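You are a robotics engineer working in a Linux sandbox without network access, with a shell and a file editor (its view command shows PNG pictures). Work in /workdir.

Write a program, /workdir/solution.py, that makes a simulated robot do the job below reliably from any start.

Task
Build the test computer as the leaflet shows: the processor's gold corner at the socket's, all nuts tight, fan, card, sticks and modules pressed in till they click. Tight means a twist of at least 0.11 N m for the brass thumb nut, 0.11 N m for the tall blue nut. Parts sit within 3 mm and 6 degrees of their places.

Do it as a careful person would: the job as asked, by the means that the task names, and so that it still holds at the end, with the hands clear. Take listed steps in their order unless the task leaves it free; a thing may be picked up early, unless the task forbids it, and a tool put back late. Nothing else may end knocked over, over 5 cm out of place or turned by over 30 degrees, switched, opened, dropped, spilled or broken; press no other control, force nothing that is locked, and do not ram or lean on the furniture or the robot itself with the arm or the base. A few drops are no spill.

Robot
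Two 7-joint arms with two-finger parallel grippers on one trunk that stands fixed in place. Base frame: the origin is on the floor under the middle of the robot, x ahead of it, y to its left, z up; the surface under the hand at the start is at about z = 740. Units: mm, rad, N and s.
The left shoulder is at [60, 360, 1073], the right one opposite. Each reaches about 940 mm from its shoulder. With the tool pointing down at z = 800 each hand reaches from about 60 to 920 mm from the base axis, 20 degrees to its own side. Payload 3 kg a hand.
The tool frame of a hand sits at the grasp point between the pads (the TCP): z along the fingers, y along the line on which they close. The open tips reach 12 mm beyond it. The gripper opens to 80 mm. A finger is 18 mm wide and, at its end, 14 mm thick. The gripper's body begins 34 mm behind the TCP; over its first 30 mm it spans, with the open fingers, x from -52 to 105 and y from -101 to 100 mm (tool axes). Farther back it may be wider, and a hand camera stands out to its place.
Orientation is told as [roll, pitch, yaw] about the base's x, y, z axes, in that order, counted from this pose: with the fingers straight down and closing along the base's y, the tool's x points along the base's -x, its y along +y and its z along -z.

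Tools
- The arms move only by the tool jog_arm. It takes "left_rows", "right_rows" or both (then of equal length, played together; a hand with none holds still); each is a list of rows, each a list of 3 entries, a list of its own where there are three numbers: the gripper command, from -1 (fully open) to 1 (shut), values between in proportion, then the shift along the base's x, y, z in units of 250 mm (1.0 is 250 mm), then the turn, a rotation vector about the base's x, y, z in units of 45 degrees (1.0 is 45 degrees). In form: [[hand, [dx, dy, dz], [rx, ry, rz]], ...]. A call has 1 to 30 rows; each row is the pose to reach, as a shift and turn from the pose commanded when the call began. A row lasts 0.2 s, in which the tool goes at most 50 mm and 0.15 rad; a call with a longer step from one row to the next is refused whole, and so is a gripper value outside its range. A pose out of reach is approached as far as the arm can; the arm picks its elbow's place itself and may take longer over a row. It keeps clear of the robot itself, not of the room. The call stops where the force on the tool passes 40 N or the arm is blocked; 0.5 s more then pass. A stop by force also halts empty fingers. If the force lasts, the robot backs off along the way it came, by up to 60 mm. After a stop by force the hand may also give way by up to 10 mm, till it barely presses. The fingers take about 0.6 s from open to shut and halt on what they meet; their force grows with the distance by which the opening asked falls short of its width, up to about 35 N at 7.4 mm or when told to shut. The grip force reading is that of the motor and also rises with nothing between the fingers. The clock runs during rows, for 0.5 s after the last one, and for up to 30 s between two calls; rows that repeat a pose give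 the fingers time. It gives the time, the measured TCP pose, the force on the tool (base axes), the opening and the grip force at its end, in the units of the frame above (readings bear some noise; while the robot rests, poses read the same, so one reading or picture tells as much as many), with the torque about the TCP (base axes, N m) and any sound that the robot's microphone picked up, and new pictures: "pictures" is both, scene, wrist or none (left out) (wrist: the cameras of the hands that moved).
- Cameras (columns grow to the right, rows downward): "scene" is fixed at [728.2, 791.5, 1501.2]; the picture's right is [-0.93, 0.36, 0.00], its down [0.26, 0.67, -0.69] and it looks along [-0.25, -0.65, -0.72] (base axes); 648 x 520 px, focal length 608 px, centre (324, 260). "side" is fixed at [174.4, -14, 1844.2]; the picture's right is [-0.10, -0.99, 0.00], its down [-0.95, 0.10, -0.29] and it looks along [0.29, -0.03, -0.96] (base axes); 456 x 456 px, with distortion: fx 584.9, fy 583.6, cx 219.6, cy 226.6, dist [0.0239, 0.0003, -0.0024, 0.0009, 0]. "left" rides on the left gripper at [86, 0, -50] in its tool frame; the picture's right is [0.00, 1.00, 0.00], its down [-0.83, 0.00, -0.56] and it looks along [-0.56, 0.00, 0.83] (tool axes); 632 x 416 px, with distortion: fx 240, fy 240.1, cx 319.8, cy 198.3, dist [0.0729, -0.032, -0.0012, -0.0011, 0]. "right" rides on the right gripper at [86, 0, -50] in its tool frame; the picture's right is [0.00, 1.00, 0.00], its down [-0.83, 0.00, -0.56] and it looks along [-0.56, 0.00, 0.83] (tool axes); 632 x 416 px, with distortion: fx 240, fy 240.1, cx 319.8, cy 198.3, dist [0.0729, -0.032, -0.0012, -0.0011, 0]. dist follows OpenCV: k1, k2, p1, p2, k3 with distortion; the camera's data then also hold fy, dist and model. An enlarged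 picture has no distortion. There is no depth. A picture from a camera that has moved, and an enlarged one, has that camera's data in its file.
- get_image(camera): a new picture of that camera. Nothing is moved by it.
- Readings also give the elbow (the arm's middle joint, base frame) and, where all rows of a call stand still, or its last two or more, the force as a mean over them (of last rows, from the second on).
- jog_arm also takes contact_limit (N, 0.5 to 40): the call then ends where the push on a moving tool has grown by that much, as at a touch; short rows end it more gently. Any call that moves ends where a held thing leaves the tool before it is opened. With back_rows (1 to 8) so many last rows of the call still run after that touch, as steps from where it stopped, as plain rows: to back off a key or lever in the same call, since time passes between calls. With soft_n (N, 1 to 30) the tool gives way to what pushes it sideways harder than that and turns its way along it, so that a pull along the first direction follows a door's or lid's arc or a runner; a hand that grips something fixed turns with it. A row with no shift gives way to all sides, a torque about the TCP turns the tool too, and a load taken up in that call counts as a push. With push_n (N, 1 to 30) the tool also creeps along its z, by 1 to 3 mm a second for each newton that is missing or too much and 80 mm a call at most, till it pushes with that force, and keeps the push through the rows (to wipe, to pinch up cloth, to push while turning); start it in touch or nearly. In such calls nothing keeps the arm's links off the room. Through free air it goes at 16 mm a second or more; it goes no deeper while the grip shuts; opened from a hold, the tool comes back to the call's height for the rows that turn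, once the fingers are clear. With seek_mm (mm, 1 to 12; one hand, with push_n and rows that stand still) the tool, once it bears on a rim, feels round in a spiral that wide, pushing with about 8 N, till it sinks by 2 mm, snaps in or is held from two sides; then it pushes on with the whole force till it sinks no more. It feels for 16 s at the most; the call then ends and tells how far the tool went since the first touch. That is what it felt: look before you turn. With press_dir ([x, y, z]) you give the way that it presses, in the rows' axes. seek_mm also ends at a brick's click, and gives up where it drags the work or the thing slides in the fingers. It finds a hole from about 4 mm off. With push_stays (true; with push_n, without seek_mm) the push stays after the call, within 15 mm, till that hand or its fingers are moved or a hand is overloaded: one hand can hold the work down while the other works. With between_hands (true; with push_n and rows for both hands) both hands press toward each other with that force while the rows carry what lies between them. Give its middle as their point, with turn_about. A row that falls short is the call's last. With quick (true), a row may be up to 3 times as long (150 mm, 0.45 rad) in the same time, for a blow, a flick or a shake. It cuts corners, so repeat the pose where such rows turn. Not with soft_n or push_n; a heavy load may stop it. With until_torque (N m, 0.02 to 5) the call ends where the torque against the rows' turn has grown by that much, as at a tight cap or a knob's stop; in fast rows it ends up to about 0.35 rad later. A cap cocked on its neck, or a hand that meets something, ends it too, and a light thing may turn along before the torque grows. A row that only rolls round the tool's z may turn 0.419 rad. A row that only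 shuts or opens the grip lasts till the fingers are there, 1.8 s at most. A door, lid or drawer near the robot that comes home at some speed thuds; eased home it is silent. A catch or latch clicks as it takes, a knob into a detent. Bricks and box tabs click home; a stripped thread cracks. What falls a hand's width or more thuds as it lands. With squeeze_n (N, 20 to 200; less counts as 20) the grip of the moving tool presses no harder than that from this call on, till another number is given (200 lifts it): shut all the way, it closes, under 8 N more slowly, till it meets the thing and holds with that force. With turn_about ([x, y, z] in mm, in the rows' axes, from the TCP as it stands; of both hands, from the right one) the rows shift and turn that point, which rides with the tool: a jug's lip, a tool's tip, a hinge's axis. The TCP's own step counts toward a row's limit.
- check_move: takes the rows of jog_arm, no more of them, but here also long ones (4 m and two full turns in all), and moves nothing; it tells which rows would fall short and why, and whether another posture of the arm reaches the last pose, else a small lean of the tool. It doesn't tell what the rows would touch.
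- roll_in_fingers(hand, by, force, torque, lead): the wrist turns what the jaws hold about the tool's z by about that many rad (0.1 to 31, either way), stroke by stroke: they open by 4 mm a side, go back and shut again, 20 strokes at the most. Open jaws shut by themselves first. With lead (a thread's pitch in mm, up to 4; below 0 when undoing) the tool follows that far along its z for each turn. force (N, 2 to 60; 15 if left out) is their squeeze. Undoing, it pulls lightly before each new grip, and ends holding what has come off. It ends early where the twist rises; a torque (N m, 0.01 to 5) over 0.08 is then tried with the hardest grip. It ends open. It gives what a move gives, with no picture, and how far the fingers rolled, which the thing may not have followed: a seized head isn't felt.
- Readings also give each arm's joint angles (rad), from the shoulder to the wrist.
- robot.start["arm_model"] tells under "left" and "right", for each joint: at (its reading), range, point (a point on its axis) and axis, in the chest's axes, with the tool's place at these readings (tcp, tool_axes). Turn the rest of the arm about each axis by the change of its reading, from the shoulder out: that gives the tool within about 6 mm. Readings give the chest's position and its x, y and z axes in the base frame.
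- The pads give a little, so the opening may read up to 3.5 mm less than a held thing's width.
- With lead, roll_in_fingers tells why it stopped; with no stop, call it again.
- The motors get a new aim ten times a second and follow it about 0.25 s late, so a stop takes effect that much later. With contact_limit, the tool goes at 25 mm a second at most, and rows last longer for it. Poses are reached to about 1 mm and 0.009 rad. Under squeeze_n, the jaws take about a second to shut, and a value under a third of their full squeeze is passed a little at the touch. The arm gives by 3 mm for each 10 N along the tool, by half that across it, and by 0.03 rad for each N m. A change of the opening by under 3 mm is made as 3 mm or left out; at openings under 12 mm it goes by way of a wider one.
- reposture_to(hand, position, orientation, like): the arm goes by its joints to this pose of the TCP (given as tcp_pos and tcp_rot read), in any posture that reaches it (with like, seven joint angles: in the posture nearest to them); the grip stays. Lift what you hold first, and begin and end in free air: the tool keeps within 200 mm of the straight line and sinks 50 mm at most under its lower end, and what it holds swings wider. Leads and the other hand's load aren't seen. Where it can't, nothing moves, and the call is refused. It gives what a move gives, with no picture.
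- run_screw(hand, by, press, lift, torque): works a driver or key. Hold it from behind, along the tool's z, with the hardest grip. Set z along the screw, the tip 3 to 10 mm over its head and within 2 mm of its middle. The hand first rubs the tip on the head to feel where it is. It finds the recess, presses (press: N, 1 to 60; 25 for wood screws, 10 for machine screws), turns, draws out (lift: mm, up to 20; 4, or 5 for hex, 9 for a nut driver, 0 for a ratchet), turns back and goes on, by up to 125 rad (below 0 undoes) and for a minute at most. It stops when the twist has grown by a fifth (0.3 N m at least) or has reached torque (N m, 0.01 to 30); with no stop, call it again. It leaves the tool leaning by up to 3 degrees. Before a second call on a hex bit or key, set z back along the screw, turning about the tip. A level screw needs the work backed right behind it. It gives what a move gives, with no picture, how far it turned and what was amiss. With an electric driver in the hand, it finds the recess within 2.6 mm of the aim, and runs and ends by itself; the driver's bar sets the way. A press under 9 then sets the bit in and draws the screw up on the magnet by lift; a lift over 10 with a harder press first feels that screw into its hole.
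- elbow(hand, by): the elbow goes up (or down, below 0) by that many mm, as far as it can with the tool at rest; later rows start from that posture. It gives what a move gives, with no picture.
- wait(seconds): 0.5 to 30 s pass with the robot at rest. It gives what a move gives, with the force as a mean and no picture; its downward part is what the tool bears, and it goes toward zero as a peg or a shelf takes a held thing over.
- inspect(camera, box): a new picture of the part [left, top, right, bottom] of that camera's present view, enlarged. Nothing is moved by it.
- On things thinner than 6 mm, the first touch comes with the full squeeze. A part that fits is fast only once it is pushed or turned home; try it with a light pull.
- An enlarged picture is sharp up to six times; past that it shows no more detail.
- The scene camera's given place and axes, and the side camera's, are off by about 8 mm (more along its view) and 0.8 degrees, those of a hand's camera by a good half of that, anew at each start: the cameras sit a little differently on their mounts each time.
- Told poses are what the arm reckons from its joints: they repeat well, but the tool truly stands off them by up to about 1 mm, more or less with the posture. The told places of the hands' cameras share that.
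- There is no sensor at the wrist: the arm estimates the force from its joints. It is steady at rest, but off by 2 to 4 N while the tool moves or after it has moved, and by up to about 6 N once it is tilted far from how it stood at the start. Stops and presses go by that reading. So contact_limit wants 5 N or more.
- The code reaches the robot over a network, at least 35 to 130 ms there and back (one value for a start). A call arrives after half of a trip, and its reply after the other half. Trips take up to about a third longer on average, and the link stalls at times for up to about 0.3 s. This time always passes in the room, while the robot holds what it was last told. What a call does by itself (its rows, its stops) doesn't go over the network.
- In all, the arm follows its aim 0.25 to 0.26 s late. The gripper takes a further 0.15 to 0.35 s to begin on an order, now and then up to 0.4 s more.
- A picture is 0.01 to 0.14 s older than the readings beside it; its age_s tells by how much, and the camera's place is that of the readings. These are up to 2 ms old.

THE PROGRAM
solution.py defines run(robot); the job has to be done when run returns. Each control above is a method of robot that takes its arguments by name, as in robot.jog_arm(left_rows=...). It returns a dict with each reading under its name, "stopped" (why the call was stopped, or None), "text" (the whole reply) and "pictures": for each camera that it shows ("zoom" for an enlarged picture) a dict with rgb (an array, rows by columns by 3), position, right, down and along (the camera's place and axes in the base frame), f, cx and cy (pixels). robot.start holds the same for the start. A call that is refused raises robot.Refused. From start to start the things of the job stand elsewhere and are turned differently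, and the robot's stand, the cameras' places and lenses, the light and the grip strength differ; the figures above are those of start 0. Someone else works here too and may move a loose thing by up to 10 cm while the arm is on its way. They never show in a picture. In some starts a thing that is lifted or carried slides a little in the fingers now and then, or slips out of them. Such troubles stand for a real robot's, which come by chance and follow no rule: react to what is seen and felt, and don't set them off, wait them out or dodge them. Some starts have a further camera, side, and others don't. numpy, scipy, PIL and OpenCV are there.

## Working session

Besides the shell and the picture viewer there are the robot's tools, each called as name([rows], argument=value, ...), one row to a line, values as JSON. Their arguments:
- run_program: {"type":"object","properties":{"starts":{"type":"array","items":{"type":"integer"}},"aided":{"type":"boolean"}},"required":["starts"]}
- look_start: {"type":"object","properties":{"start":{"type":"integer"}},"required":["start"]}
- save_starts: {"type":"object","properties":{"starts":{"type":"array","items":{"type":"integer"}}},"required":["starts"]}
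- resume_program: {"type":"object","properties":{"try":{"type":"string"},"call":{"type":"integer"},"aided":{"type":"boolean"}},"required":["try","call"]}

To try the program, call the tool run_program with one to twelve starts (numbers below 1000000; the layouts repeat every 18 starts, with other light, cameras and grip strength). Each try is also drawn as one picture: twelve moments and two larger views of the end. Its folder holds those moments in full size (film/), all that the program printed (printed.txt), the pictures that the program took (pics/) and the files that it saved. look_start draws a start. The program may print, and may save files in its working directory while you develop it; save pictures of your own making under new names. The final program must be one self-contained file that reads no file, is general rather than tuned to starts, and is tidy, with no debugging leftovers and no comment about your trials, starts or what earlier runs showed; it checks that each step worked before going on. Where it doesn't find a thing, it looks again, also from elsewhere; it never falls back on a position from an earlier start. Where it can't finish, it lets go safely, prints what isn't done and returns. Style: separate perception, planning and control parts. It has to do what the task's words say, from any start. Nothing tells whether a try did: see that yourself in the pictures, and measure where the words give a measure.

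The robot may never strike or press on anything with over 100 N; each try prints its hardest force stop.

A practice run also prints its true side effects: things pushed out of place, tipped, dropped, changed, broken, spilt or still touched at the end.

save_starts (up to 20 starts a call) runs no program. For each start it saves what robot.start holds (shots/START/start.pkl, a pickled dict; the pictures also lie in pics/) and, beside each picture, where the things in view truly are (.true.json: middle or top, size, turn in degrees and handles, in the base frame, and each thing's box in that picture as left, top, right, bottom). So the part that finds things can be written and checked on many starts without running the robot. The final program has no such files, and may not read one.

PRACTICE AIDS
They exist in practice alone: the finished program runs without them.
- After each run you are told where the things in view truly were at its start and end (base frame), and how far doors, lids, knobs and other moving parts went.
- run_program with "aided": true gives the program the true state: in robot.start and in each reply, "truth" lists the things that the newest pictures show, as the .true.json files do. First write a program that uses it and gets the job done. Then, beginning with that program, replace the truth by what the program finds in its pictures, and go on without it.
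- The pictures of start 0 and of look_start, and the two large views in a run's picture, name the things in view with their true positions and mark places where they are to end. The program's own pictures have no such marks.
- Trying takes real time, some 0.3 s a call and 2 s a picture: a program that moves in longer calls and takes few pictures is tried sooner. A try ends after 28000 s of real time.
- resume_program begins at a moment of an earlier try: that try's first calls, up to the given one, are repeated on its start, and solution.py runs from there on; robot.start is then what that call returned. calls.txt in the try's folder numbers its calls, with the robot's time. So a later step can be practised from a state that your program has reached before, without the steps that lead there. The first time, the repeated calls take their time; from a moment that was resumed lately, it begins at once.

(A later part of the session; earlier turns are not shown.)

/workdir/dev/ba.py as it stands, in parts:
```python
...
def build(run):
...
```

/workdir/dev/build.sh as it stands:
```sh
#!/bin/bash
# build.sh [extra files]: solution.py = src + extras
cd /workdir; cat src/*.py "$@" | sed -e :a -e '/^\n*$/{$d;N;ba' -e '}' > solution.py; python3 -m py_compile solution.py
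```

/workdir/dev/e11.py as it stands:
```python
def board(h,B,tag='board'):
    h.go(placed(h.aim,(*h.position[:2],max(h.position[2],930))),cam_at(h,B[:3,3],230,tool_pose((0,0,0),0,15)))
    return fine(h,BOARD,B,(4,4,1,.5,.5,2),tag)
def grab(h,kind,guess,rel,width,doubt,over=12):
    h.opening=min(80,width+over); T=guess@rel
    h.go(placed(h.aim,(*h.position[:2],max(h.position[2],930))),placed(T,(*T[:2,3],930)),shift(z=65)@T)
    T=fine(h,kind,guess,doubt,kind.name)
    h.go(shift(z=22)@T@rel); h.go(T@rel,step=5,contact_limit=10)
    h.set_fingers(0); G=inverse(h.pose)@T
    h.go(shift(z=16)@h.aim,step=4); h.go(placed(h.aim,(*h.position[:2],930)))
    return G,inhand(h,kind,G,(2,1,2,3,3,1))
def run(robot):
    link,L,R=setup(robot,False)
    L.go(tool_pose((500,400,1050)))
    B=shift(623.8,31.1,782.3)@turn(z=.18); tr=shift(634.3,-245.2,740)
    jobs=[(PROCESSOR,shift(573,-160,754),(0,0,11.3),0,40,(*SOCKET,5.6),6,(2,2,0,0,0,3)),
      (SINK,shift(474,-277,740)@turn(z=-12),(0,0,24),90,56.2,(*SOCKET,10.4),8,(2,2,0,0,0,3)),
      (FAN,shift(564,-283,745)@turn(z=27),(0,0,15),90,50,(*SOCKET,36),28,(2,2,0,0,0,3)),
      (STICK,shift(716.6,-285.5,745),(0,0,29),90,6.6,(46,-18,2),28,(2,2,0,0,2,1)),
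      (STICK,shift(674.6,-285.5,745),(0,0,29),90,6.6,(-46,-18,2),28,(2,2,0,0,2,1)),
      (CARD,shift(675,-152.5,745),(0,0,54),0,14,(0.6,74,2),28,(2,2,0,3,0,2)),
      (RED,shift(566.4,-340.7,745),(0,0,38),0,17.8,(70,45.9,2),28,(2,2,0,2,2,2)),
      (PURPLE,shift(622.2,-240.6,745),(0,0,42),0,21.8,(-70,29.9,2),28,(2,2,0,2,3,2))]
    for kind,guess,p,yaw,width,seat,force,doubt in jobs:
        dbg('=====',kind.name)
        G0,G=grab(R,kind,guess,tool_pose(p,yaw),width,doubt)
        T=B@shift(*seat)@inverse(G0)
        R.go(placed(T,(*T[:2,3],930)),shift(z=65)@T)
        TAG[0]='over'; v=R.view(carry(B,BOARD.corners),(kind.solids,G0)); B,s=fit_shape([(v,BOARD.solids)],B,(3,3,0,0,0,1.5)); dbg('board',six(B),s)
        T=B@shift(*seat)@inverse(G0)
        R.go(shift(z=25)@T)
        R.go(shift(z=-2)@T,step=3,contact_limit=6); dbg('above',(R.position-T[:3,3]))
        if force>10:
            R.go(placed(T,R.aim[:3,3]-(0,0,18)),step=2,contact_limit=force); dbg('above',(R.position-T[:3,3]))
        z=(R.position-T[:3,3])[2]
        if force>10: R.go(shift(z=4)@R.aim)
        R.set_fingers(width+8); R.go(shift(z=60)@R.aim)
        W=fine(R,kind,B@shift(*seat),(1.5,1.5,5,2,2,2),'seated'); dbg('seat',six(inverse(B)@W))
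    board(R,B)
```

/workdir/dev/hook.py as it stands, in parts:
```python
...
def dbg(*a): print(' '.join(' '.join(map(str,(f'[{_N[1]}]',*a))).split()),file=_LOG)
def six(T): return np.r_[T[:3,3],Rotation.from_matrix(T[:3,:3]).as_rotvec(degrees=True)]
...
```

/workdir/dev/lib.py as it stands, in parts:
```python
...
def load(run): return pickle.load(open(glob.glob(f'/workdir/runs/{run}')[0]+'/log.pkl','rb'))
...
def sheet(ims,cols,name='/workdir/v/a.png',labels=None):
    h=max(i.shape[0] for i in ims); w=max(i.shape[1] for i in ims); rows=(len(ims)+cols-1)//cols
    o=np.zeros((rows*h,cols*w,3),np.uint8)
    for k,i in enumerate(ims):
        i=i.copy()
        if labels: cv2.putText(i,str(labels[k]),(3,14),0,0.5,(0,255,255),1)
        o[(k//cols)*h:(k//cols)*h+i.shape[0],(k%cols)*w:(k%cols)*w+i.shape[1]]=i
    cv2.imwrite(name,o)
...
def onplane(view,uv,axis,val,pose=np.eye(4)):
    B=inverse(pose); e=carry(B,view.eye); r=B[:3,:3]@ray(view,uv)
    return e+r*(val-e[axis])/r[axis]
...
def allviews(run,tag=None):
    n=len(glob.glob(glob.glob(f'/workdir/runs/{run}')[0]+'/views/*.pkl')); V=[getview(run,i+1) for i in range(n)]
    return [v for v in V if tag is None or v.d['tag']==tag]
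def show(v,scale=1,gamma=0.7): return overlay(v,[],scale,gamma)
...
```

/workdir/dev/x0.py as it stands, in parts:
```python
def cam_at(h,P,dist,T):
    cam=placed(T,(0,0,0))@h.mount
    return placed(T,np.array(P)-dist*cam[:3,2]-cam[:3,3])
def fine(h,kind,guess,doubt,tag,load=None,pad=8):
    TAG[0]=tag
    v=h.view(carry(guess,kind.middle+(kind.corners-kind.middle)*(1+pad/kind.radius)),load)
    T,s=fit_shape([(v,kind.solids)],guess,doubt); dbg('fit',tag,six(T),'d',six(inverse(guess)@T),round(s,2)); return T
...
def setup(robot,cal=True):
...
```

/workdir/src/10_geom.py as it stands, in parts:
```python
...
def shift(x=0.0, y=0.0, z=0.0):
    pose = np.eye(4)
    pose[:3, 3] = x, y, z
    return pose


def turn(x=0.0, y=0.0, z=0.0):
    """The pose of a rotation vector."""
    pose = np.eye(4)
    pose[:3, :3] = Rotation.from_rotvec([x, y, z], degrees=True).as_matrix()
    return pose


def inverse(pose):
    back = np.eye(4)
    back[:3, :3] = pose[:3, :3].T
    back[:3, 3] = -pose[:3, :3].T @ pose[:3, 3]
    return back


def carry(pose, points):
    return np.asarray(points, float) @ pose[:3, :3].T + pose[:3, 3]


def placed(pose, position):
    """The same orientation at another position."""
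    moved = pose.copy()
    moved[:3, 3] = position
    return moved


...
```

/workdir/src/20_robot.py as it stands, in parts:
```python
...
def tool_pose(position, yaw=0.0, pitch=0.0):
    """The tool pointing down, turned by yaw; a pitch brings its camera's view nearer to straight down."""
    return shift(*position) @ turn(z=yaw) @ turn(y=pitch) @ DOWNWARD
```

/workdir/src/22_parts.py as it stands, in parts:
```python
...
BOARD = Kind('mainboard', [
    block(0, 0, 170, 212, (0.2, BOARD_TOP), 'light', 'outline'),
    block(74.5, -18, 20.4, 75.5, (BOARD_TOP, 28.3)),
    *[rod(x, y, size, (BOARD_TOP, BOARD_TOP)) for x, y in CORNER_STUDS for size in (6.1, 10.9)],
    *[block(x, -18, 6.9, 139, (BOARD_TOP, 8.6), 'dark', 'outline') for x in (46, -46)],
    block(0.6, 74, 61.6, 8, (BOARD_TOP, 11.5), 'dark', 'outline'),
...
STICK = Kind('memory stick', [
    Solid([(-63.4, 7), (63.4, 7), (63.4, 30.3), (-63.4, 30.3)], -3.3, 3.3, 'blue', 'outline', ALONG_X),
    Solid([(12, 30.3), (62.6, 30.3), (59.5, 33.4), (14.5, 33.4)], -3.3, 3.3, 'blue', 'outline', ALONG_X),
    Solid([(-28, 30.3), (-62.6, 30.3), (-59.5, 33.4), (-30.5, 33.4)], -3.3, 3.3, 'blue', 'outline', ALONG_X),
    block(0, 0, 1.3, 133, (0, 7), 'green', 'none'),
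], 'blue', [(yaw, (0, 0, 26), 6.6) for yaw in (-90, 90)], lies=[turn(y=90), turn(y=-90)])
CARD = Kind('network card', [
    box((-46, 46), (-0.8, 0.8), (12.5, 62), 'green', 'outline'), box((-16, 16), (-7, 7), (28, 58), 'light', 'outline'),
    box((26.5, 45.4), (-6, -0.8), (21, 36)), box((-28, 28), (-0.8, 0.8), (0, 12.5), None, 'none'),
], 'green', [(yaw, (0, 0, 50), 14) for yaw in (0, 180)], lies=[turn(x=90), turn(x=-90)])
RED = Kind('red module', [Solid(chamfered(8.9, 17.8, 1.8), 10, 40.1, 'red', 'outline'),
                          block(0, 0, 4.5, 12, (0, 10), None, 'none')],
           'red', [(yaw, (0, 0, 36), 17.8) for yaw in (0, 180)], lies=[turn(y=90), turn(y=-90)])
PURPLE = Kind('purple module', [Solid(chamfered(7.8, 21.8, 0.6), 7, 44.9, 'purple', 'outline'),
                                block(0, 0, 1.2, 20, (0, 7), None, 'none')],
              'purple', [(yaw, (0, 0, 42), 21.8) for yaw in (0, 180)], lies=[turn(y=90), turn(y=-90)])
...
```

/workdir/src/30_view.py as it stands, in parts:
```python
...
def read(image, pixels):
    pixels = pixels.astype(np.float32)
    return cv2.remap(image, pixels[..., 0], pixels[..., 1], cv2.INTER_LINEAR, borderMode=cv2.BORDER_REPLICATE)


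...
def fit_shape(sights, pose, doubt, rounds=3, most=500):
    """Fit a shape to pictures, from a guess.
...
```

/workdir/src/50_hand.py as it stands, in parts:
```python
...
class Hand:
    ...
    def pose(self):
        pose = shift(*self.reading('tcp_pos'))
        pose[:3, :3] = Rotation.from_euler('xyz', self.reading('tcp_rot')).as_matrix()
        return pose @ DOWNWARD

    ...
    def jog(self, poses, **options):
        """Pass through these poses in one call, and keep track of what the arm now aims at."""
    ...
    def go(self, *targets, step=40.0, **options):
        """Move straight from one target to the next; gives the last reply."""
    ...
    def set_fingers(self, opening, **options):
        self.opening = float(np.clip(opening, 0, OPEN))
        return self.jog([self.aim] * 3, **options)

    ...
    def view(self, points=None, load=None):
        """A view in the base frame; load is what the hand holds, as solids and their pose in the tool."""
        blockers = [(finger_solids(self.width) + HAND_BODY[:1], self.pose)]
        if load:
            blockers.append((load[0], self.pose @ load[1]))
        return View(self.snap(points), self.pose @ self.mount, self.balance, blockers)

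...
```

```bash
cd /workdir && grep -v ' view ' runs/016_start0/log.txt | grep -E '=====|fit|inhand|above|seat|contact=(6|28)|sound|click|board|3r g0' | cut -c1-210
```

```text
[3] ===== processor
[5] fit processor [ 572.19 -160.82 754. 0. 0. -0.1 ] d [-0.81 -0.82 0. 0. 0. -0.1 ] 0.51
[8] r  3r g0  > 571.6 -161.5 766.0 | 0.1 0.1 -0.1 | F 0 -1 3 T 0.07 -0.07 0.07 w 38.8 35 
[11] inhand processor [-0.61 0.66 12. ] -> [-0.35 -0.03 11.55] rot [-0.17 -0.29 0.02] 0.37
[13] board [623.17 29.76 782.3 0. 0. 0.09] 0.8435324033882369
[15] r  10r g0 contact=6 > 622.4 11.3 799.3 | 0.0 -0.1 -0.1 | F 1 -1 2 T -0.12 -0.15 0.09 w 38.8 35 row 10: TOUCH
[15] above [-0.21 0.22 -0.6 ]
[18] fit seated [623.24 11.18 787.91 0.09 1.01 0.06] d [ 0.04 -0.58 0.01 0.09 1.01 -0.04] 0.61
[18] seat [ 0.04 -18.58 5.61 0.09 1.01 -0.04]
[18] ===== heat sink
[20] fit heat sink [ 473.68 -277.74 740. 0. 0. -12.08] d [-0.16 -0.79 0. 0. 0. -0.08] 0.78
[23] r  3r g0  > 473.7 -277.9 763.9 | 0.1 0.2 78.1 | F 1 0 3 T 0.01 -0.12 -0.15 w 55.7 35 
[26] inhand heat sink [-0.23 0.03 23.9 ] -> [-0.43 0.03 24.01] rot [-0.08 -0.16 -0.08] 0.58
[28] board [623.7 29.51 782.3 0. 0. 0.03] 0.7442789844567905
[30] r  9r g0 contact=6 > 623.9 11.4 817.0 | -0.1 0.2 90.3 | F 0 -1 2 T 0.09 -0.34 -0.12 w 55.7 35 row 9: TOUCH
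[30] above [0.14 0.04 0.4 ]
[33] fit seated [624.14 11.38 792.97 -0.14 0.17 0.29] d [ 0.43 -0.13 0.27 -0.14 0.17 0.26] 0.36
[33] seat [ 0.43 -18.13 10.67 -0.14 0.17 0.26]
[33] ===== fan
[35] fit fan [ 563.19 -283.91 745. 0. 0. 27.38] d [-1.13 -0.44 0. 0. 0. 0.38] 0.79
[38] r  3r g0  > 562.9 -284.2 759.8 | 0.2 -0.1 117.3 | F 0 -1 2 T -0.12 -0.27 -0.15 w 49.1 35 
[41] inhand fan [-0.1 -0.44 14.8 ] -> [ 0.08 0.03 14.67] rot [-0.19 -0.01 0.07] 0.51
[43] board [623.49 29.81 782.3 0. 0. 0.13] 0.6294211350795849
[45] r  10r g0 contact=6 > 623.5 11.2 837.7 | 0.0 0.0 90.0 | F 1 -1 4 T 0.04 -0.03 0.06 w 49.1 35 row 10: TOUCH
[45] above [ 0.37 -0.48 4.6 ]
[46] r  9r g0 contact=28 > 623.9 12.0 836.2 | 0.2 -0.2 90.0 | F 0 -1 3 T 0.07 0.07 0.05 w 49.1 35 heard: snap | row 9: TOUCH
[46] above [0.77 0.32 3.1 ]
[50] fit seated [622.86 12.46 818.67 0.01 0.06 0.08] d [-0.67 0.65 0.37 0.01 0.06 -0.05] 0.44
[50] seat [ -0.67 -17.35 36.37 0.01 0.06 -0.05]
[50] ===== memory stick
[52] fit memory stick [ 716.25 -285.19 745. 0. 0.01 -0.16] d [-0.35 0.31 -0. 0. 0.01 -0.16] 0.77
[55] r  3r g0  > 715.9 -285.8 773.7 | 0.2 0.2 90.0 | F 2 -1 2 T 0.22 0.01 -0.09 w 5.9 35 
[58] inhand memory stick [-0.7 -0.46 28.7 ] -> [-1.13 -0.2 30.34] rot [ 0.19 0.04 -0.08] 0.56
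[60] board [624.17 29.35 782.3 0. 0. -0. ] 0.48858012761328196
[62] r  10r g0 contact=6 > 670.4 10.4 820.4 | 0.3 0.2 90.3 | F 0 -1 2 T 0.04 -0.27 0.04 w 5.9 35 row 9: TOUCH
[62] above [ 0.58 -0.34 7.4 ]
[63] r  9r g0 contact=28 > 670.7 10.8 819.6 | 0.4 -0.1 89.8 | F -0 -1 4 T 0.00 -0.15 0.03 w 5.8 35 row 9: TOUCH
[63] above [0.88 0.06 6.6 ]
[67] fit seated [669.53 12.15 787.11 -1.45 0.2 -0.04] d [-0.63 0.81 2.81 -1.45 0.2 -0.04] 0.71
[67] seat [ 45.37 -17.19 4.81 -1.45 0.2 -0.04]
[67] ===== memory stick
[69] fit memory stick [ 674.47 -285.07 745. -0. -0.28 -0.23] d [-0.13 0.43 -0. -0. -0.28 -0.23] 0.75
[72] r  3r g0  > 673.8 -284.8 773.4 | -0.3 0.2 89.8 | F 2 -1 2 T -0.15 -0.21 -0.02 w 5.9 35 
[75] inhand memory stick [ 0.18 -0.53 28.4 ] -> [-0.03 -0.16 29.72] rot [ 0.43 -0.21 -0.02] 0.53
[77] board [623.38 29.42 782.3 0. 0. 0.06] 0.499842758089938
[79] r  9r g0 contact=6 > 576.5 11.7 819.9 | -0.2 0.1 90.3 | F -0 -0 1 T -0.07 -0.40 -0.13 w 5.9 35 row 8: TOUCH
[79] above [-0.36 0.07 7.2 ]
[80] r  9r g0 contact=28 > 576.2 12.5 818.6 | -0.6 0.3 90.0 | F -2 -2 5 T -0.08 -0.27 -0.06 w 5.9 36 row 9: TOUCH
[80] above [-0.66 0.87 5.9 ]
[84] fit seated [577.82 12.94 786.55 -0.03 0.52 0.3 ] d [ 0.43 1.57 2.25 -0.03 0.52 0.24] 0.77
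[84] seat [-45.57 -16.43 4.25 -0.03 0.52 0.24]
[84] ===== network card
[86] fit network card [ 672.92 -154.8 745. -0.35 0. -0.1 ] d [-2.08 -2.3 -0. -0.35 0. -0.1 ] 0.5
[89] r  3r g0  > 672.7 -152.3 798.1 | 0.3 -0.1 0.0 | F 0 3 2 T 0.17 -0.26 0.01 w 13.0 35 
[91] r  3r g0  > 673.8 -155.8 930.3 | -0.1 0.0 -0.1 | F 1 -1 1 T -0.07 -0.26 0.23 w 13.0 35 
[92] inhand network card [-0.11 -2.77 53.09] -> [ 0.16 -0.59 54.8 ] rot [-0.29 1.56 0.39] 0.33
[94] board [623.39 30.22 782.3 0. 0. 0.29] 0.43978858539712334
[96] r  9r g0 contact=6 > 623.9 105.9 846.4 | 0.7 -0.2 0.2 | F 1 -0 2 T -0.02 -0.15 0.13 w 13.0 35 row 8: TOUCH
[96] above [ 0.52 -0.49 8.98]
[97] r  9r g0 contact=28 > 623.9 106.6 846.2 | 0.7 -0.2 0.2 | F 1 0 2 T -0.01 -0.17 0.13 w 13.0 35 row 9: TOUCH
[97] above [0.52 0.21 8.78]
[101] fit seated [624.49 105.41 781.94 -2.68 -1.42 0.49] d [ 0.88 1.19 -2.36 -2.68 -1.41 0.2 ] 0.33
[101] seat [ 1.48 75.19 -0.36 -2.68 -1.41 0.2 ]
[101] ===== red module
[103] fit red module [ 566.44 -340.64 745. 0.04 -0.77 -0.12] d [ 0.04 0.06 0. 0.04 -0.77 -0.12] 0.63
[106] r  3r g0  > 565.9 -340.9 783.3 | 0.1 -0.7 0.0 | F 1 -0 2 T -0.06 -0.09 0.16 w 17.3 35 
[109] inhand red module [-0.08 0.18 38.3 ] -> [-0.06 0.06 40.5 ] rot [-0.19 2.65 0.01] 0.66
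[110] r  13r g0  > 693.3 76.7 887.4 | -0.1 0.0 0.5 | F 1 -0 2 T 0.00 -0.16 0.04 w 17.3 35 
[111] board [623.49 29.86 782.3 0. 0. 0.38] 0.386906991884425
[113] r  10r g0 contact=6 > 693.3 76.1 832.1 | -0.1 0.0 0.6 | F 3 -0 2 T -0.01 -0.03 -0.07 w 17.3 35 row 8: TOUCH
[113] above [0.14 0.11 9.5 ]
[114] r  9r g0 contact=28 > 694.0 76.3 825.5 | 0.2 0.2 0.5 | F -2 -4 19 T -0.21 0.34 -0.02 w 17.3 35 heard: snap
[114] above [0.84 0.31 2.9 ]
[118] fit seated [694.35 76.01 783.29 -0.63 2.04 -0.16] d [ 1.17 -0.22 -1.01 -0.62 2.05 -0.54] 0.56
[118] seat [71.17 45.68 0.99 -0.62 2.05 -0.54]
[118] ===== purple module
[120] fit purple module [ 621.76 -240.97 745. -0.44 -0.83 -0.39] d [-0.44 -0.37 -0. -0.44 -0.83 -0.39] 0.41
[123] r  3r g0  > 621.6 -240.2 787.6 | -0.4 -0.6 -0.8 | F 0 -1 2 T -0.11 -0.16 0.06 w 21.3 35 
[126] inhand purple module [ 0.3 -0.47 42.61] -> [ 0.28 -0.76 43.29] rot [1.26 3.54 0.66] 0.79
[128] board [623.39 30.05 782.3 0. 0. 0.34] 0.4940125221876516
[130] r  9r g0 contact=6 > 553.7 60.2 829.5 | 0.0 0.2 -0.3 | F 0 -1 3 T -0.14 -0.11 0.14 w 21.3 35 row 9: TOUCH
[130] above [0.04 0.22 2.59]
[131] r  9r g0 contact=28 > 553.9 59.6 827.9 | 0.3 -0.2 0.0 | F 0 -1 3 T -0.11 -0.09 0.21 w 21.3 35 heard: snap | row 8: TOUCH
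[131] above [ 0.24 -0.38 0.99]
[135] fit seated [551.88 59.35 787.63 -0.05 0.45 0.21] d [-1.33 -0.18 3.33 -0.04 0.45 -0.13] 0.67
[135] seat [-71.33 29.72 5.33 -0.04 0.45 -0.13]
[137] fit board [623.41 29.82 781.99 -0.02 0.1 0.21] d [ 0.03 -0.24 -0.31 -0.02 0.1 -0.13] 0.48
```

```bash
cd /workdir && python3 -c "
exec(open('/workdir/dev/lib.py').read())
V=[v for v in allviews('016*') if v.d['tag'] in('inhand','seated')]
sheet([show(v,0.56,0.6) for v in V],4)"
```

```text
(no output)
```

View /workdir/v/a.png

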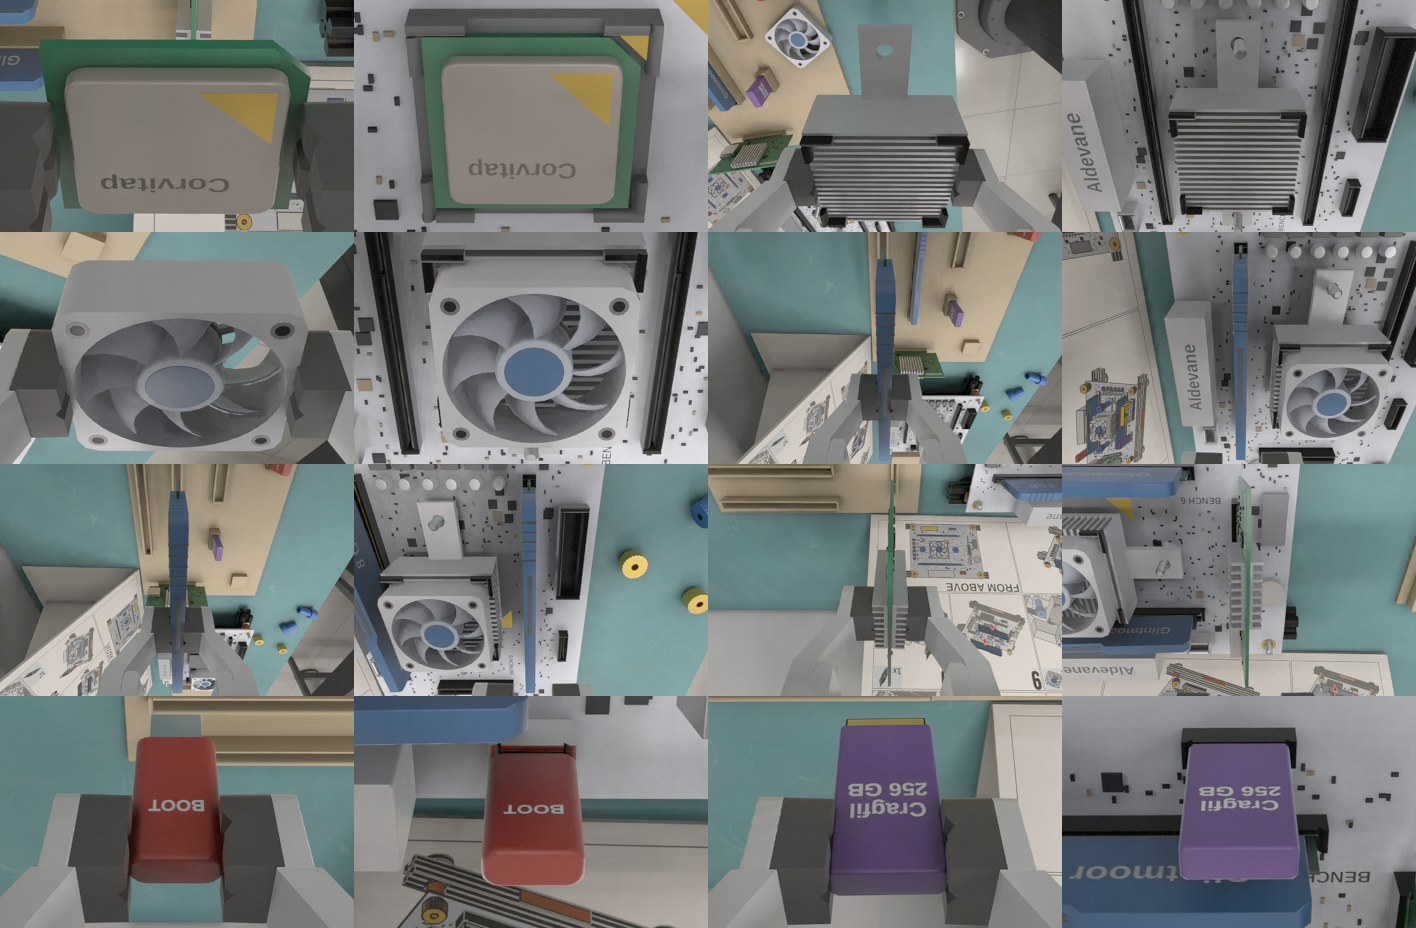

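```bash
cd /workdir && python3 - <<'E'
s=open('dev/e11.py').read()
s=s[:s.index('def run')]+'''def run(robot):
    link,L,R=setup(robot,False)
    L.go(tool_pose((500,400,1050)))
    B=shift(623.8,31.1,782.3)@turn(z=.18); tr=shift(634.3,-245.2,740)
    P=np.array((540,-150,1000.)); L.go(cam_at(L,P-(0,0,15),250,tool_pose((0,0,0),-90,-42)))
    away=shift(0,230,30)@L.aim; near=L.aim
    jobs=[(STICK,shift(716.6,-285.5,745),(0,0,29),90,6.6,(46,-18,2),'seek',(2,2,0,0,2,1),-90),
      (STICK,shift(674.6,-285.5,745),(0,0,29),90,6.6,(-46,-18,2),'settle',(2,2,0,0,2,1),90),
      (CARD,shift(675,-152.5,745),(0,0,54),0,14,(0.6,74,2),'seek',(2,2,0,3,0,2),0),
      (RED,shift(566.4,-340.7,745),(0,0,38),0,17.8,(70,45.9,2),'settle',(2,2,0,2,2,2),90),
      (PURPLE,shift(622.2,-240.6,745),(0,0,42),0,21.8,(-70,29.9,2),'seek',(2,2,0,2,3,2),90)]
    for kind,guess,p,yaw,width,seat,how,doubt,face in jobs:
        dbg('=====',kind.name); L.go(away)
        G0,G=grab(R,kind,guess,tool_pose(p,yaw),width,doubt)
        for f in (face,)+((45,) if kind is not STICK else ()):
            R.go(tool_pose(P,yaw+f)); L.go(near); TAG[0]='side'; W=R.pose@G0; L.view(carry(W,kind.middle+(kind.corners-kind.middle)*(1+12/kind.radius))); dbg('W',six(W))
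            _pk.dump(W,open(f'views/W{_N[0]:03d}.pk','wb'))
        L.go(away)
        T=B@shift(*seat)@inverse(G0)
        R.go(placed(T,(*T[:2,3],930)),shift(z=65)@T)
        TAG[0]='over'; v=R.view(carry(B,BOARD.corners),(kind.solids,G0)); B,s=fit_shape([(v,BOARD.solids)],B,(3,3,0,0,0,1.5)); dbg('board',six(B),s)
        T=B@shift(*seat)@inverse(G0)
        R.go(shift(z=25)@T)
        R.go(shift(z=-2)@T,step=3,contact_limit=6); dbg('above',(R.position-T[:3,3]))
        if how=='seek':
            R.jog([R.aim]*2,push_n=30,seek_mm=3); dbg('above',(R.position-T[:3,3]))
        else:
            R.set_fingers(width+3); R.set_fingers(0)
            R.jog([R.aim]*10,push_n=30); dbg('above',(R.position-T[:3,3]))
        R.set_fingers(width+8); R.go(shift(z=60)@R.aim)
        W=fine(R,kind,B@shift(*seat),(1.5,1.5,5,2,2,2),'seated'); dbg('seat',six(inverse(B)@W))
    board(R,B)
'''
open('dev/e12.py','w').write(s)
E
dev/build.sh dev/hook.py dev/x0.py dev/e12.py
```

```text
(no output)
```

resume_program(try="015_start0", call=217, aided=true)

```text
start 0: the program ran to its end; ended at 497 s after 124 calls; force stops 0; side effects: none; picture: runs/017_start0/film.png
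truly, at the start (base frame, mm): small mainboard middle [594.0, 414.0, 769.0], turned 40.0 degrees; orange board spacer middle [519.0, 255.0, 747.0], turned 14.0 degrees; orange board spacer middle [687.0, 189.0, 747.0], turned -91.0 degrees; orange board spacer middle [483.0, 198.0, 747.0], turned 45.0 degrees; small processor middle [573.0, -160.0, 757.0], turned -90.0 degrees; heat sink middle [474.0, -277.0, 755.0], turned -102.0 degrees; brass thumb nut middle [549.0, 182.0, 747.0], turned 173.0 degrees; brass thumb nut middle [439.0, 43.0, 747.0], turned -76.0 degrees; brass thumb nut middle [458.0, 104.0, 747.0], turned 125.0 degrees; brass thumb nut middle [499.0, 10.0, 747.0], turned 23.0 degrees; tall blue nut middle [430.0, -81.0, 749.0], turned -16.0 degrees; tall blue nut middle [448.0, -34.0, 749.0], turned -148.0 degrees; white sink fan middle [564.0, -283.0, 752.0], turned 117.0 degrees; blue memory stick middle [717.0, -285.0, 762.0], turned -90.0 degrees; blue memory stick middle [675.0, -285.0, 762.0], turned -90.0 degrees; green network card middle [675.0, -152.0, 776.0], turned -90.0 degrees
truly, at the end (base frame, mm): small mainboard middle [625.0, 31.0, 798.0], turned -90.0 degrees; orange board spacer middle [700.0, 127.0, 775.0], turned 15.0 degrees; orange board spacer middle [548.0, -66.0, 775.0], turned -115.0 degrees; small processor middle [573.0, -160.0, 757.0], turned -90.0 degrees; heat sink middle [474.0, -277.0, 755.0], turned -102.0 degrees; brass thumb nut middle [549.0, 182.0, 747.0], turned 173.0 degrees; brass thumb nut middle [439.0, 43.0, 747.0], turned -76.0 degrees; brass thumb nut middle [548.0, 127.0, 791.0], turned 134.0 degrees; brass thumb nut middle [499.0, 10.0, 747.0], turned 23.0 degrees; tall blue nut middle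 [430.0, -81.0, 749.0], turned -16.0 degrees; tall blue nut middle [448.0, -34.0, 749.0], turned -148.0 degrees; white sink fan middle [564.0, -283.0, 752.0], turned 117.0 degrees; blue memory stick middle [671.0, 13.0, 803.0], turned -90.0 degrees; blue memory stick middle [579.0, 12.0, 803.0], turned -90.0 degrees; green network card middle [625.0, 106.0, 820.0], turned -89.0 degrees; purple storage module middle [555.0, 60.0, 809.0], turned -89.0 degrees
```

```bash
cd /workdir && grep -v ' view ' runs/017_start0/log.txt | grep -E '=====|above|seat |contact=(6|28)|push_n|heard|board' | cut -c1-290;  python3 -c "
exec(open('/workdir/dev/lib.py').read())
V=[v for v in allviews('017*') if v.d['tag'] in('side',)]
sheet([show(v,0.8,0.6)[::-1,::-1] for v in V],3)"
```

```text
[4] ===== memory stick
[19] board [623.74 29.17 782.3 0. 0. 0.04] 0.8106090043642107
[21] r  10r g0 contact=6 > 669.5 11.1 817.0 | 0.1 0.2 89.9 | F 1 0 2 T -0.15 -0.18 0.07 w 5.9 35 row 10: TOUCH
[21] above [-0. 0.28 2.9 ]
[22] r  2r g0 push_n=30 seek_mm=3 > 669.4 11.4 815.5 | -0.4 0.1 90.0 | F 2 -1 0 T -0.13 -0.02 0.12 w 5.9 35 the right went: [-0.5, 0.1, -1.1] | heard: snap | row 2: SANK/HELD
[22] above [-0.1 0.58 1.4 ]
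[25] seat [ 46.57 -17.1 3.58 0.64 0.15 0.37]
[25] ===== memory stick
[40] board [624.25 29.33 782.3 0. 0. 0.4 ] 0.6712577278387234
[42] r  10r g0 contact=6 > 578.8 12.1 815.9 | -0.1 -0.2 90.4 | F 0 -1 1 T -0.12 -0.19 -0.06 w 5.9 36 row 10: TOUCH
[42] above [0.11 0.55 3. ]
[45] r  10r g0 push_n=30 > 578.6 11.2 814.3 | -0.3 -0.2 90.4 | F -10 -9 31 T -0.29 0.05 -0.07 w 5.9 35 heard: snap
[45] above [-0.09 -0.35 1.4 ]
[48] seat [-45.54 -16.59 2.21 1.8 -0.5 -0.1 ]
[48] ===== network card
[66] board [623.86 29.8 782.3 0. 0. 0.34] 0.6423945298139458
[68] r  10r g0 contact=6 > 624.0 103.1 845.8 | 0.2 0.1 0.3 | F 0 -2 0 T 0.11 -0.10 0.06 w 13.0 35 row 9: TOUCH
[68] above [-0.53 -0.49 7.53]
[69] r  2r g0 push_n=30 seek_mm=3 > 623.6 106.4 842.1 | -2.3 -1.1 0.7 | F 0 -2 1 T 0.14 -0.20 0.11 w 13.0 35 the right went: [-0.8, 2.8, -3.2] | row 2: SANK/HELD
[69] above [-0.93 2.81 3.83]
[72] seat [-0.59 76.18 3.59 -0.59 -0.41 0.07]
[72] ===== red module
[90] board [624.06 30.22 782.3 0. 0. 0.27] 0.6492524190919607
[92] r  10r g0 contact=6 > 694.2 75.9 829.9 | 0.2 -0.4 0.2 | F 0 0 2 T -0.12 -0.26 0.15 w 17.3 35 row 9: TOUCH
[92] above [ 0.14 -0.23 7.5 ]
[95] r  10r g0 push_n=30 > 695.9 76.6 823.3 | 0.3 -0.6 0.2 | F -8 -6 30 T -0.39 0.05 0.13 w 17.3 35 heard: snap
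[95] above [1.84 0.47 0.9 ]
[98] seat [70.74 45.68 2.09 -0.46 4.45 0.03]
[98] ===== purple module
[116] board [624.12 29.59 782.3 0. 0. 0.34] 0.6100370635558973
[118] r  9r g0 contact=6 > 554.5 58.9 832.2 | 0.0 0.1 0.4 | F 0 0 2 T -0.20 -0.24 -0.17 w 21.3 35 row 9: TOUCH
[118] above [ 0.42 -0.63 6.25]
[119] r  2r g0 push_n=30 seek_mm=3 > 555.9 59.9 827.4 | 0.1 -0.9 0.4 | F -1 -0 4 T -0.08 -0.23 0.03 w 21.3 35 the right went: [1.4, 0.6, -5.0] | heard: snap | row 2: SANK/HELD
[119] above [1.82 0.37 1.45]
[122] seat [-70.5 30.46 3.61 0.22 1.18 0.64]
[124] fit board [624.17 30.09 782.25 -0.02 0.1 0.29] d [ 0.05 0.51 -0.05 -0.02 0.1 -0.05] 0.62
```

View /workdir/v/a.png

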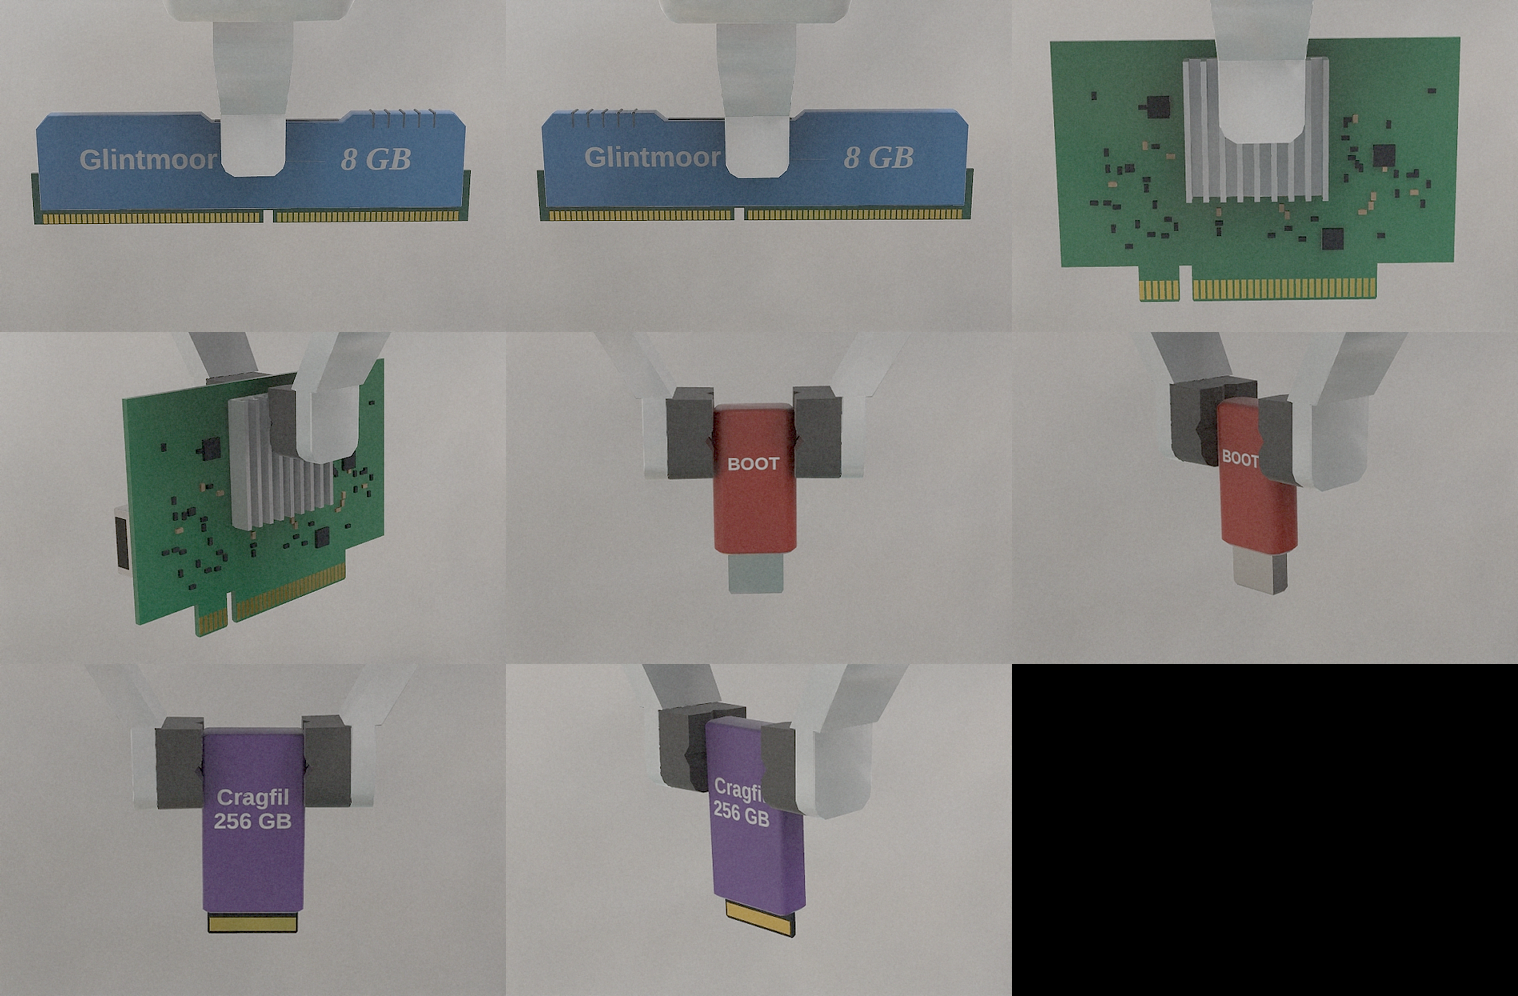

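```bash
cd /workdir && cat > dev/m2.py <<'E'
exec(open('/workdir/dev/lib.py').read())
V=allviews('017*'); S=[(i+1,v) for i,v in enumerate(V) if v.d['tag']=='side']
W=[pickle.load(open(f'runs/017_start0/views/W{i:03d}.pk','rb')) for i,v in S]; S=[v for i,v in S]
def P(k,px,py,axis,val):
    v=S[k]; h,w=v.rgb.shape[:2]; ox,oy=(k%3)*506,(k//3)*332
    uv=(w-1-(px-ox)/0.8,h-1-(py-oy)/0.8)
    e=carry(inverse(W[k]),v.eye); return onplane(v,uv,axis,val*np.sign(e[axis]),W[k]).round(1)
for n,k,ax,val,pts in(('stick',0,0,.65,[(34,224),(469,221),(31,173),(471,170),(263,222),(273,222),(263,210)]),
  ('stick sp',0,0,3.3,[(41,211),(462,208),(37,128),(466,125),(48,116),(455,113),(203,115),(213,123),(340,122),(350,114)]),
  ('stick2',1,0,.65,[(541,221),(971,219),(735,220),(744,220)]),
  ('card',2,1,.8,[(1051,42),(1461,37),(1061,267),(1454,262),(1139,266),(1139,302),(1179,301),(1192,301),(1377,299),(1377,263)]),
  ('card sink',2,1,7,[(1184,60),(1329,58),(1186,203),(1329,201)]),
  ('red',4,0,4.4,[(714,410),(795,410),(715,553),(796,553)]),('red plug',4,0,2.3,[(728,554),(729,594),(784,594)]),
  ('purple',6,0,3.9,[(203,735),(304,735),(204,912),(303,912)]),('purple t',6,0,.8,[(207,913),(207,934),(298,934)])):
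    print(n,*[P(k,*p,ax,val) for p in pts])
E
python3 dev/m2.py
```

```text
stick [-0.7 67.  -1.1] [ -0.7 -67.2  -1.2] [-0.7 66.9 15. ] [ -0.7 -66.9  15. ] [-0.7 -3.4 -1. ] [-0.7 -6.5 -1. ] [-0.7 -3.4  2.8]
stick sp [-3.3 63.9  3.8] [ -3.3 -64.    3.8] [-3.3 63.5 29.3] [ -3.3 -63.8  29.4] [-3.3 60.1 32.8] [ -3.3 -60.3  33. ] [-3.3 14.4 32.9] [-3.3 11.5 30.5] [ -3.3 -26.2  30.5] [ -3.3 -29.1  32.9]
stick2 [  0.7 -67.2  -0.7] [ 0.7 66.4 -0.8] [ 0.7 -6.9 -0.7] [ 0.7 -4.1 -0.7]
card [47.5  0.8 61. ] [-44.6   0.8  61.3] [48.   0.8  7.5] [-44.8   0.8   7.7] [29.6  0.8  7.6] [29.9  0.8 -1.5] [20.4  0.8 -1.4] [17.3  0.8 -1.4] [-26.7   0.8  -1.4] [-26.6   0.8   7.7]
card sink [17.4  7.  57.7] [-14.5   7.   57.8] [17.8  7.  24.9] [-14.7   7.   25. ]
red [ 4.4 -8.9 40.8] [ 4.4  8.1 40.7] [ 4.4 -9.1  9.3] [4.4 8.5 9.2]
red plug [ 2.3 -6.3  8.4] [ 2.3 -6.2 -0.8] [ 2.3  6.  -0.9]
purple [  3.9 -10.3  45.1] [ 3.9 10.9 44.7] [  3.9 -11.1   6.2] [ 3.9 10.5  5.8]
purple t [  0.8 -10.6   4.9] [  0.8 -10.7   0. ] [ 0.8  9.5 -0.3]
```

```bash
cd /workdir
cat dev/e5.py | head -30; python3 -c "
exec(open('/workdir/dev/lib.py').read())
L=load('008_start36'); print(L[0].keys())
for p in L: print(p['tag'],p['cam'],p['tcp'].round(),round(p['f']),p['rgb'].shape if 'rgb' in p else '')
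"
```

```text
def run(robot):
    a=A(robot)
    T=robot.start['truth']
    s=max([t['centre'] for t in T if 'stick' in t['name']]); d=np.array([s[0]-717,s[1]+285,0])
    def cam(h,c,pitch,tag):
        R=rot(0,pitch); a.move(h,np.array(c)-R@np.array([86,0,-50.]),R); a.shot(h,[0,0,632,416],tag)
    def fingers(h):
        for g in (-1,0.7):
            a.move(h,g=g,extra=5); w=a.last[h+'_grip_width']
            p,R=a.pose(h)
            for k in ((-1,1) if g<0.5 else (0,)):
                a.zoom(h,p+R@np.array([0,k*(w/2+10),-8]),90,'finger')
        a.move(h,g=-1,extra=5)
    a.move('right',[480,-300,1050],rot(0))
    cam('left',[520,100,1180],19,'first')
    cam('left',d+[560,150,1090],22,'survey')
    a.shot('left',None,'raw'); a.shot('left',[200,100,500,297],'z2'); a.shot('left',[280,140,386,210],'z6')
    cam('left',d+[540,400,1090],22,'survey')
    cam('left',d+[620,470,1090],10,'survey')
    a.move('left',d+[620,440,910],rot(0,15)); fingers('left')
    a.move('left',[480,350,1050],rot(0))
    cam('right',d+[540,-60,1090],22,'survey')
    cam('right',d+[540,-320,1090],22,'survey')
    a.move('right',d+[640,-320,920],rot(0,12)); fingers('right')
    a.save()
dict_keys(['position', 'right', 'down', 'along', 'f', 'cx', 'cy', 'age_s', 'rgb', 'tag', 'cam', 'zoom', 'tcp', 'R', 'q', 'w', 'truth'])
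first left [ 586.  100. 1105.] 226 (415, 632, 3)
survey left [ 620.  151. 1010.] 226 (415, 632, 3)
raw left [ 620.  151. 1010.] 240 (416, 632, 3)
z2 left [ 620.  151. 1010.] 512 (415, 632, 3)
z6 left [ 620.  151. 1010.] 1428 (415, 632, 3)
survey left [ 602.  400. 1012.] 226 (415, 632, 3)
survey left [ 695.  470. 1026.] 226 (415, 632, 3)
finger left [620. 440. 910.] 585 (415, 632, 3)
finger left [620. 440. 910.] 581 (415, 632, 3)
finger left [620. 440. 910.] 595 (415, 632, 3)
survey right [ 600.  -61. 1012.] 226 (415, 632, 3)
survey right [ 600. -317. 1012.] 226 (415, 632, 3)
finger right [ 640. -322.  919.] 585 (415, 632, 3)
finger right [ 640. -322.  919.] 581 (415, 632, 3)
finger right [ 640. -322.  919.] 595 (415, 632, 3)
```

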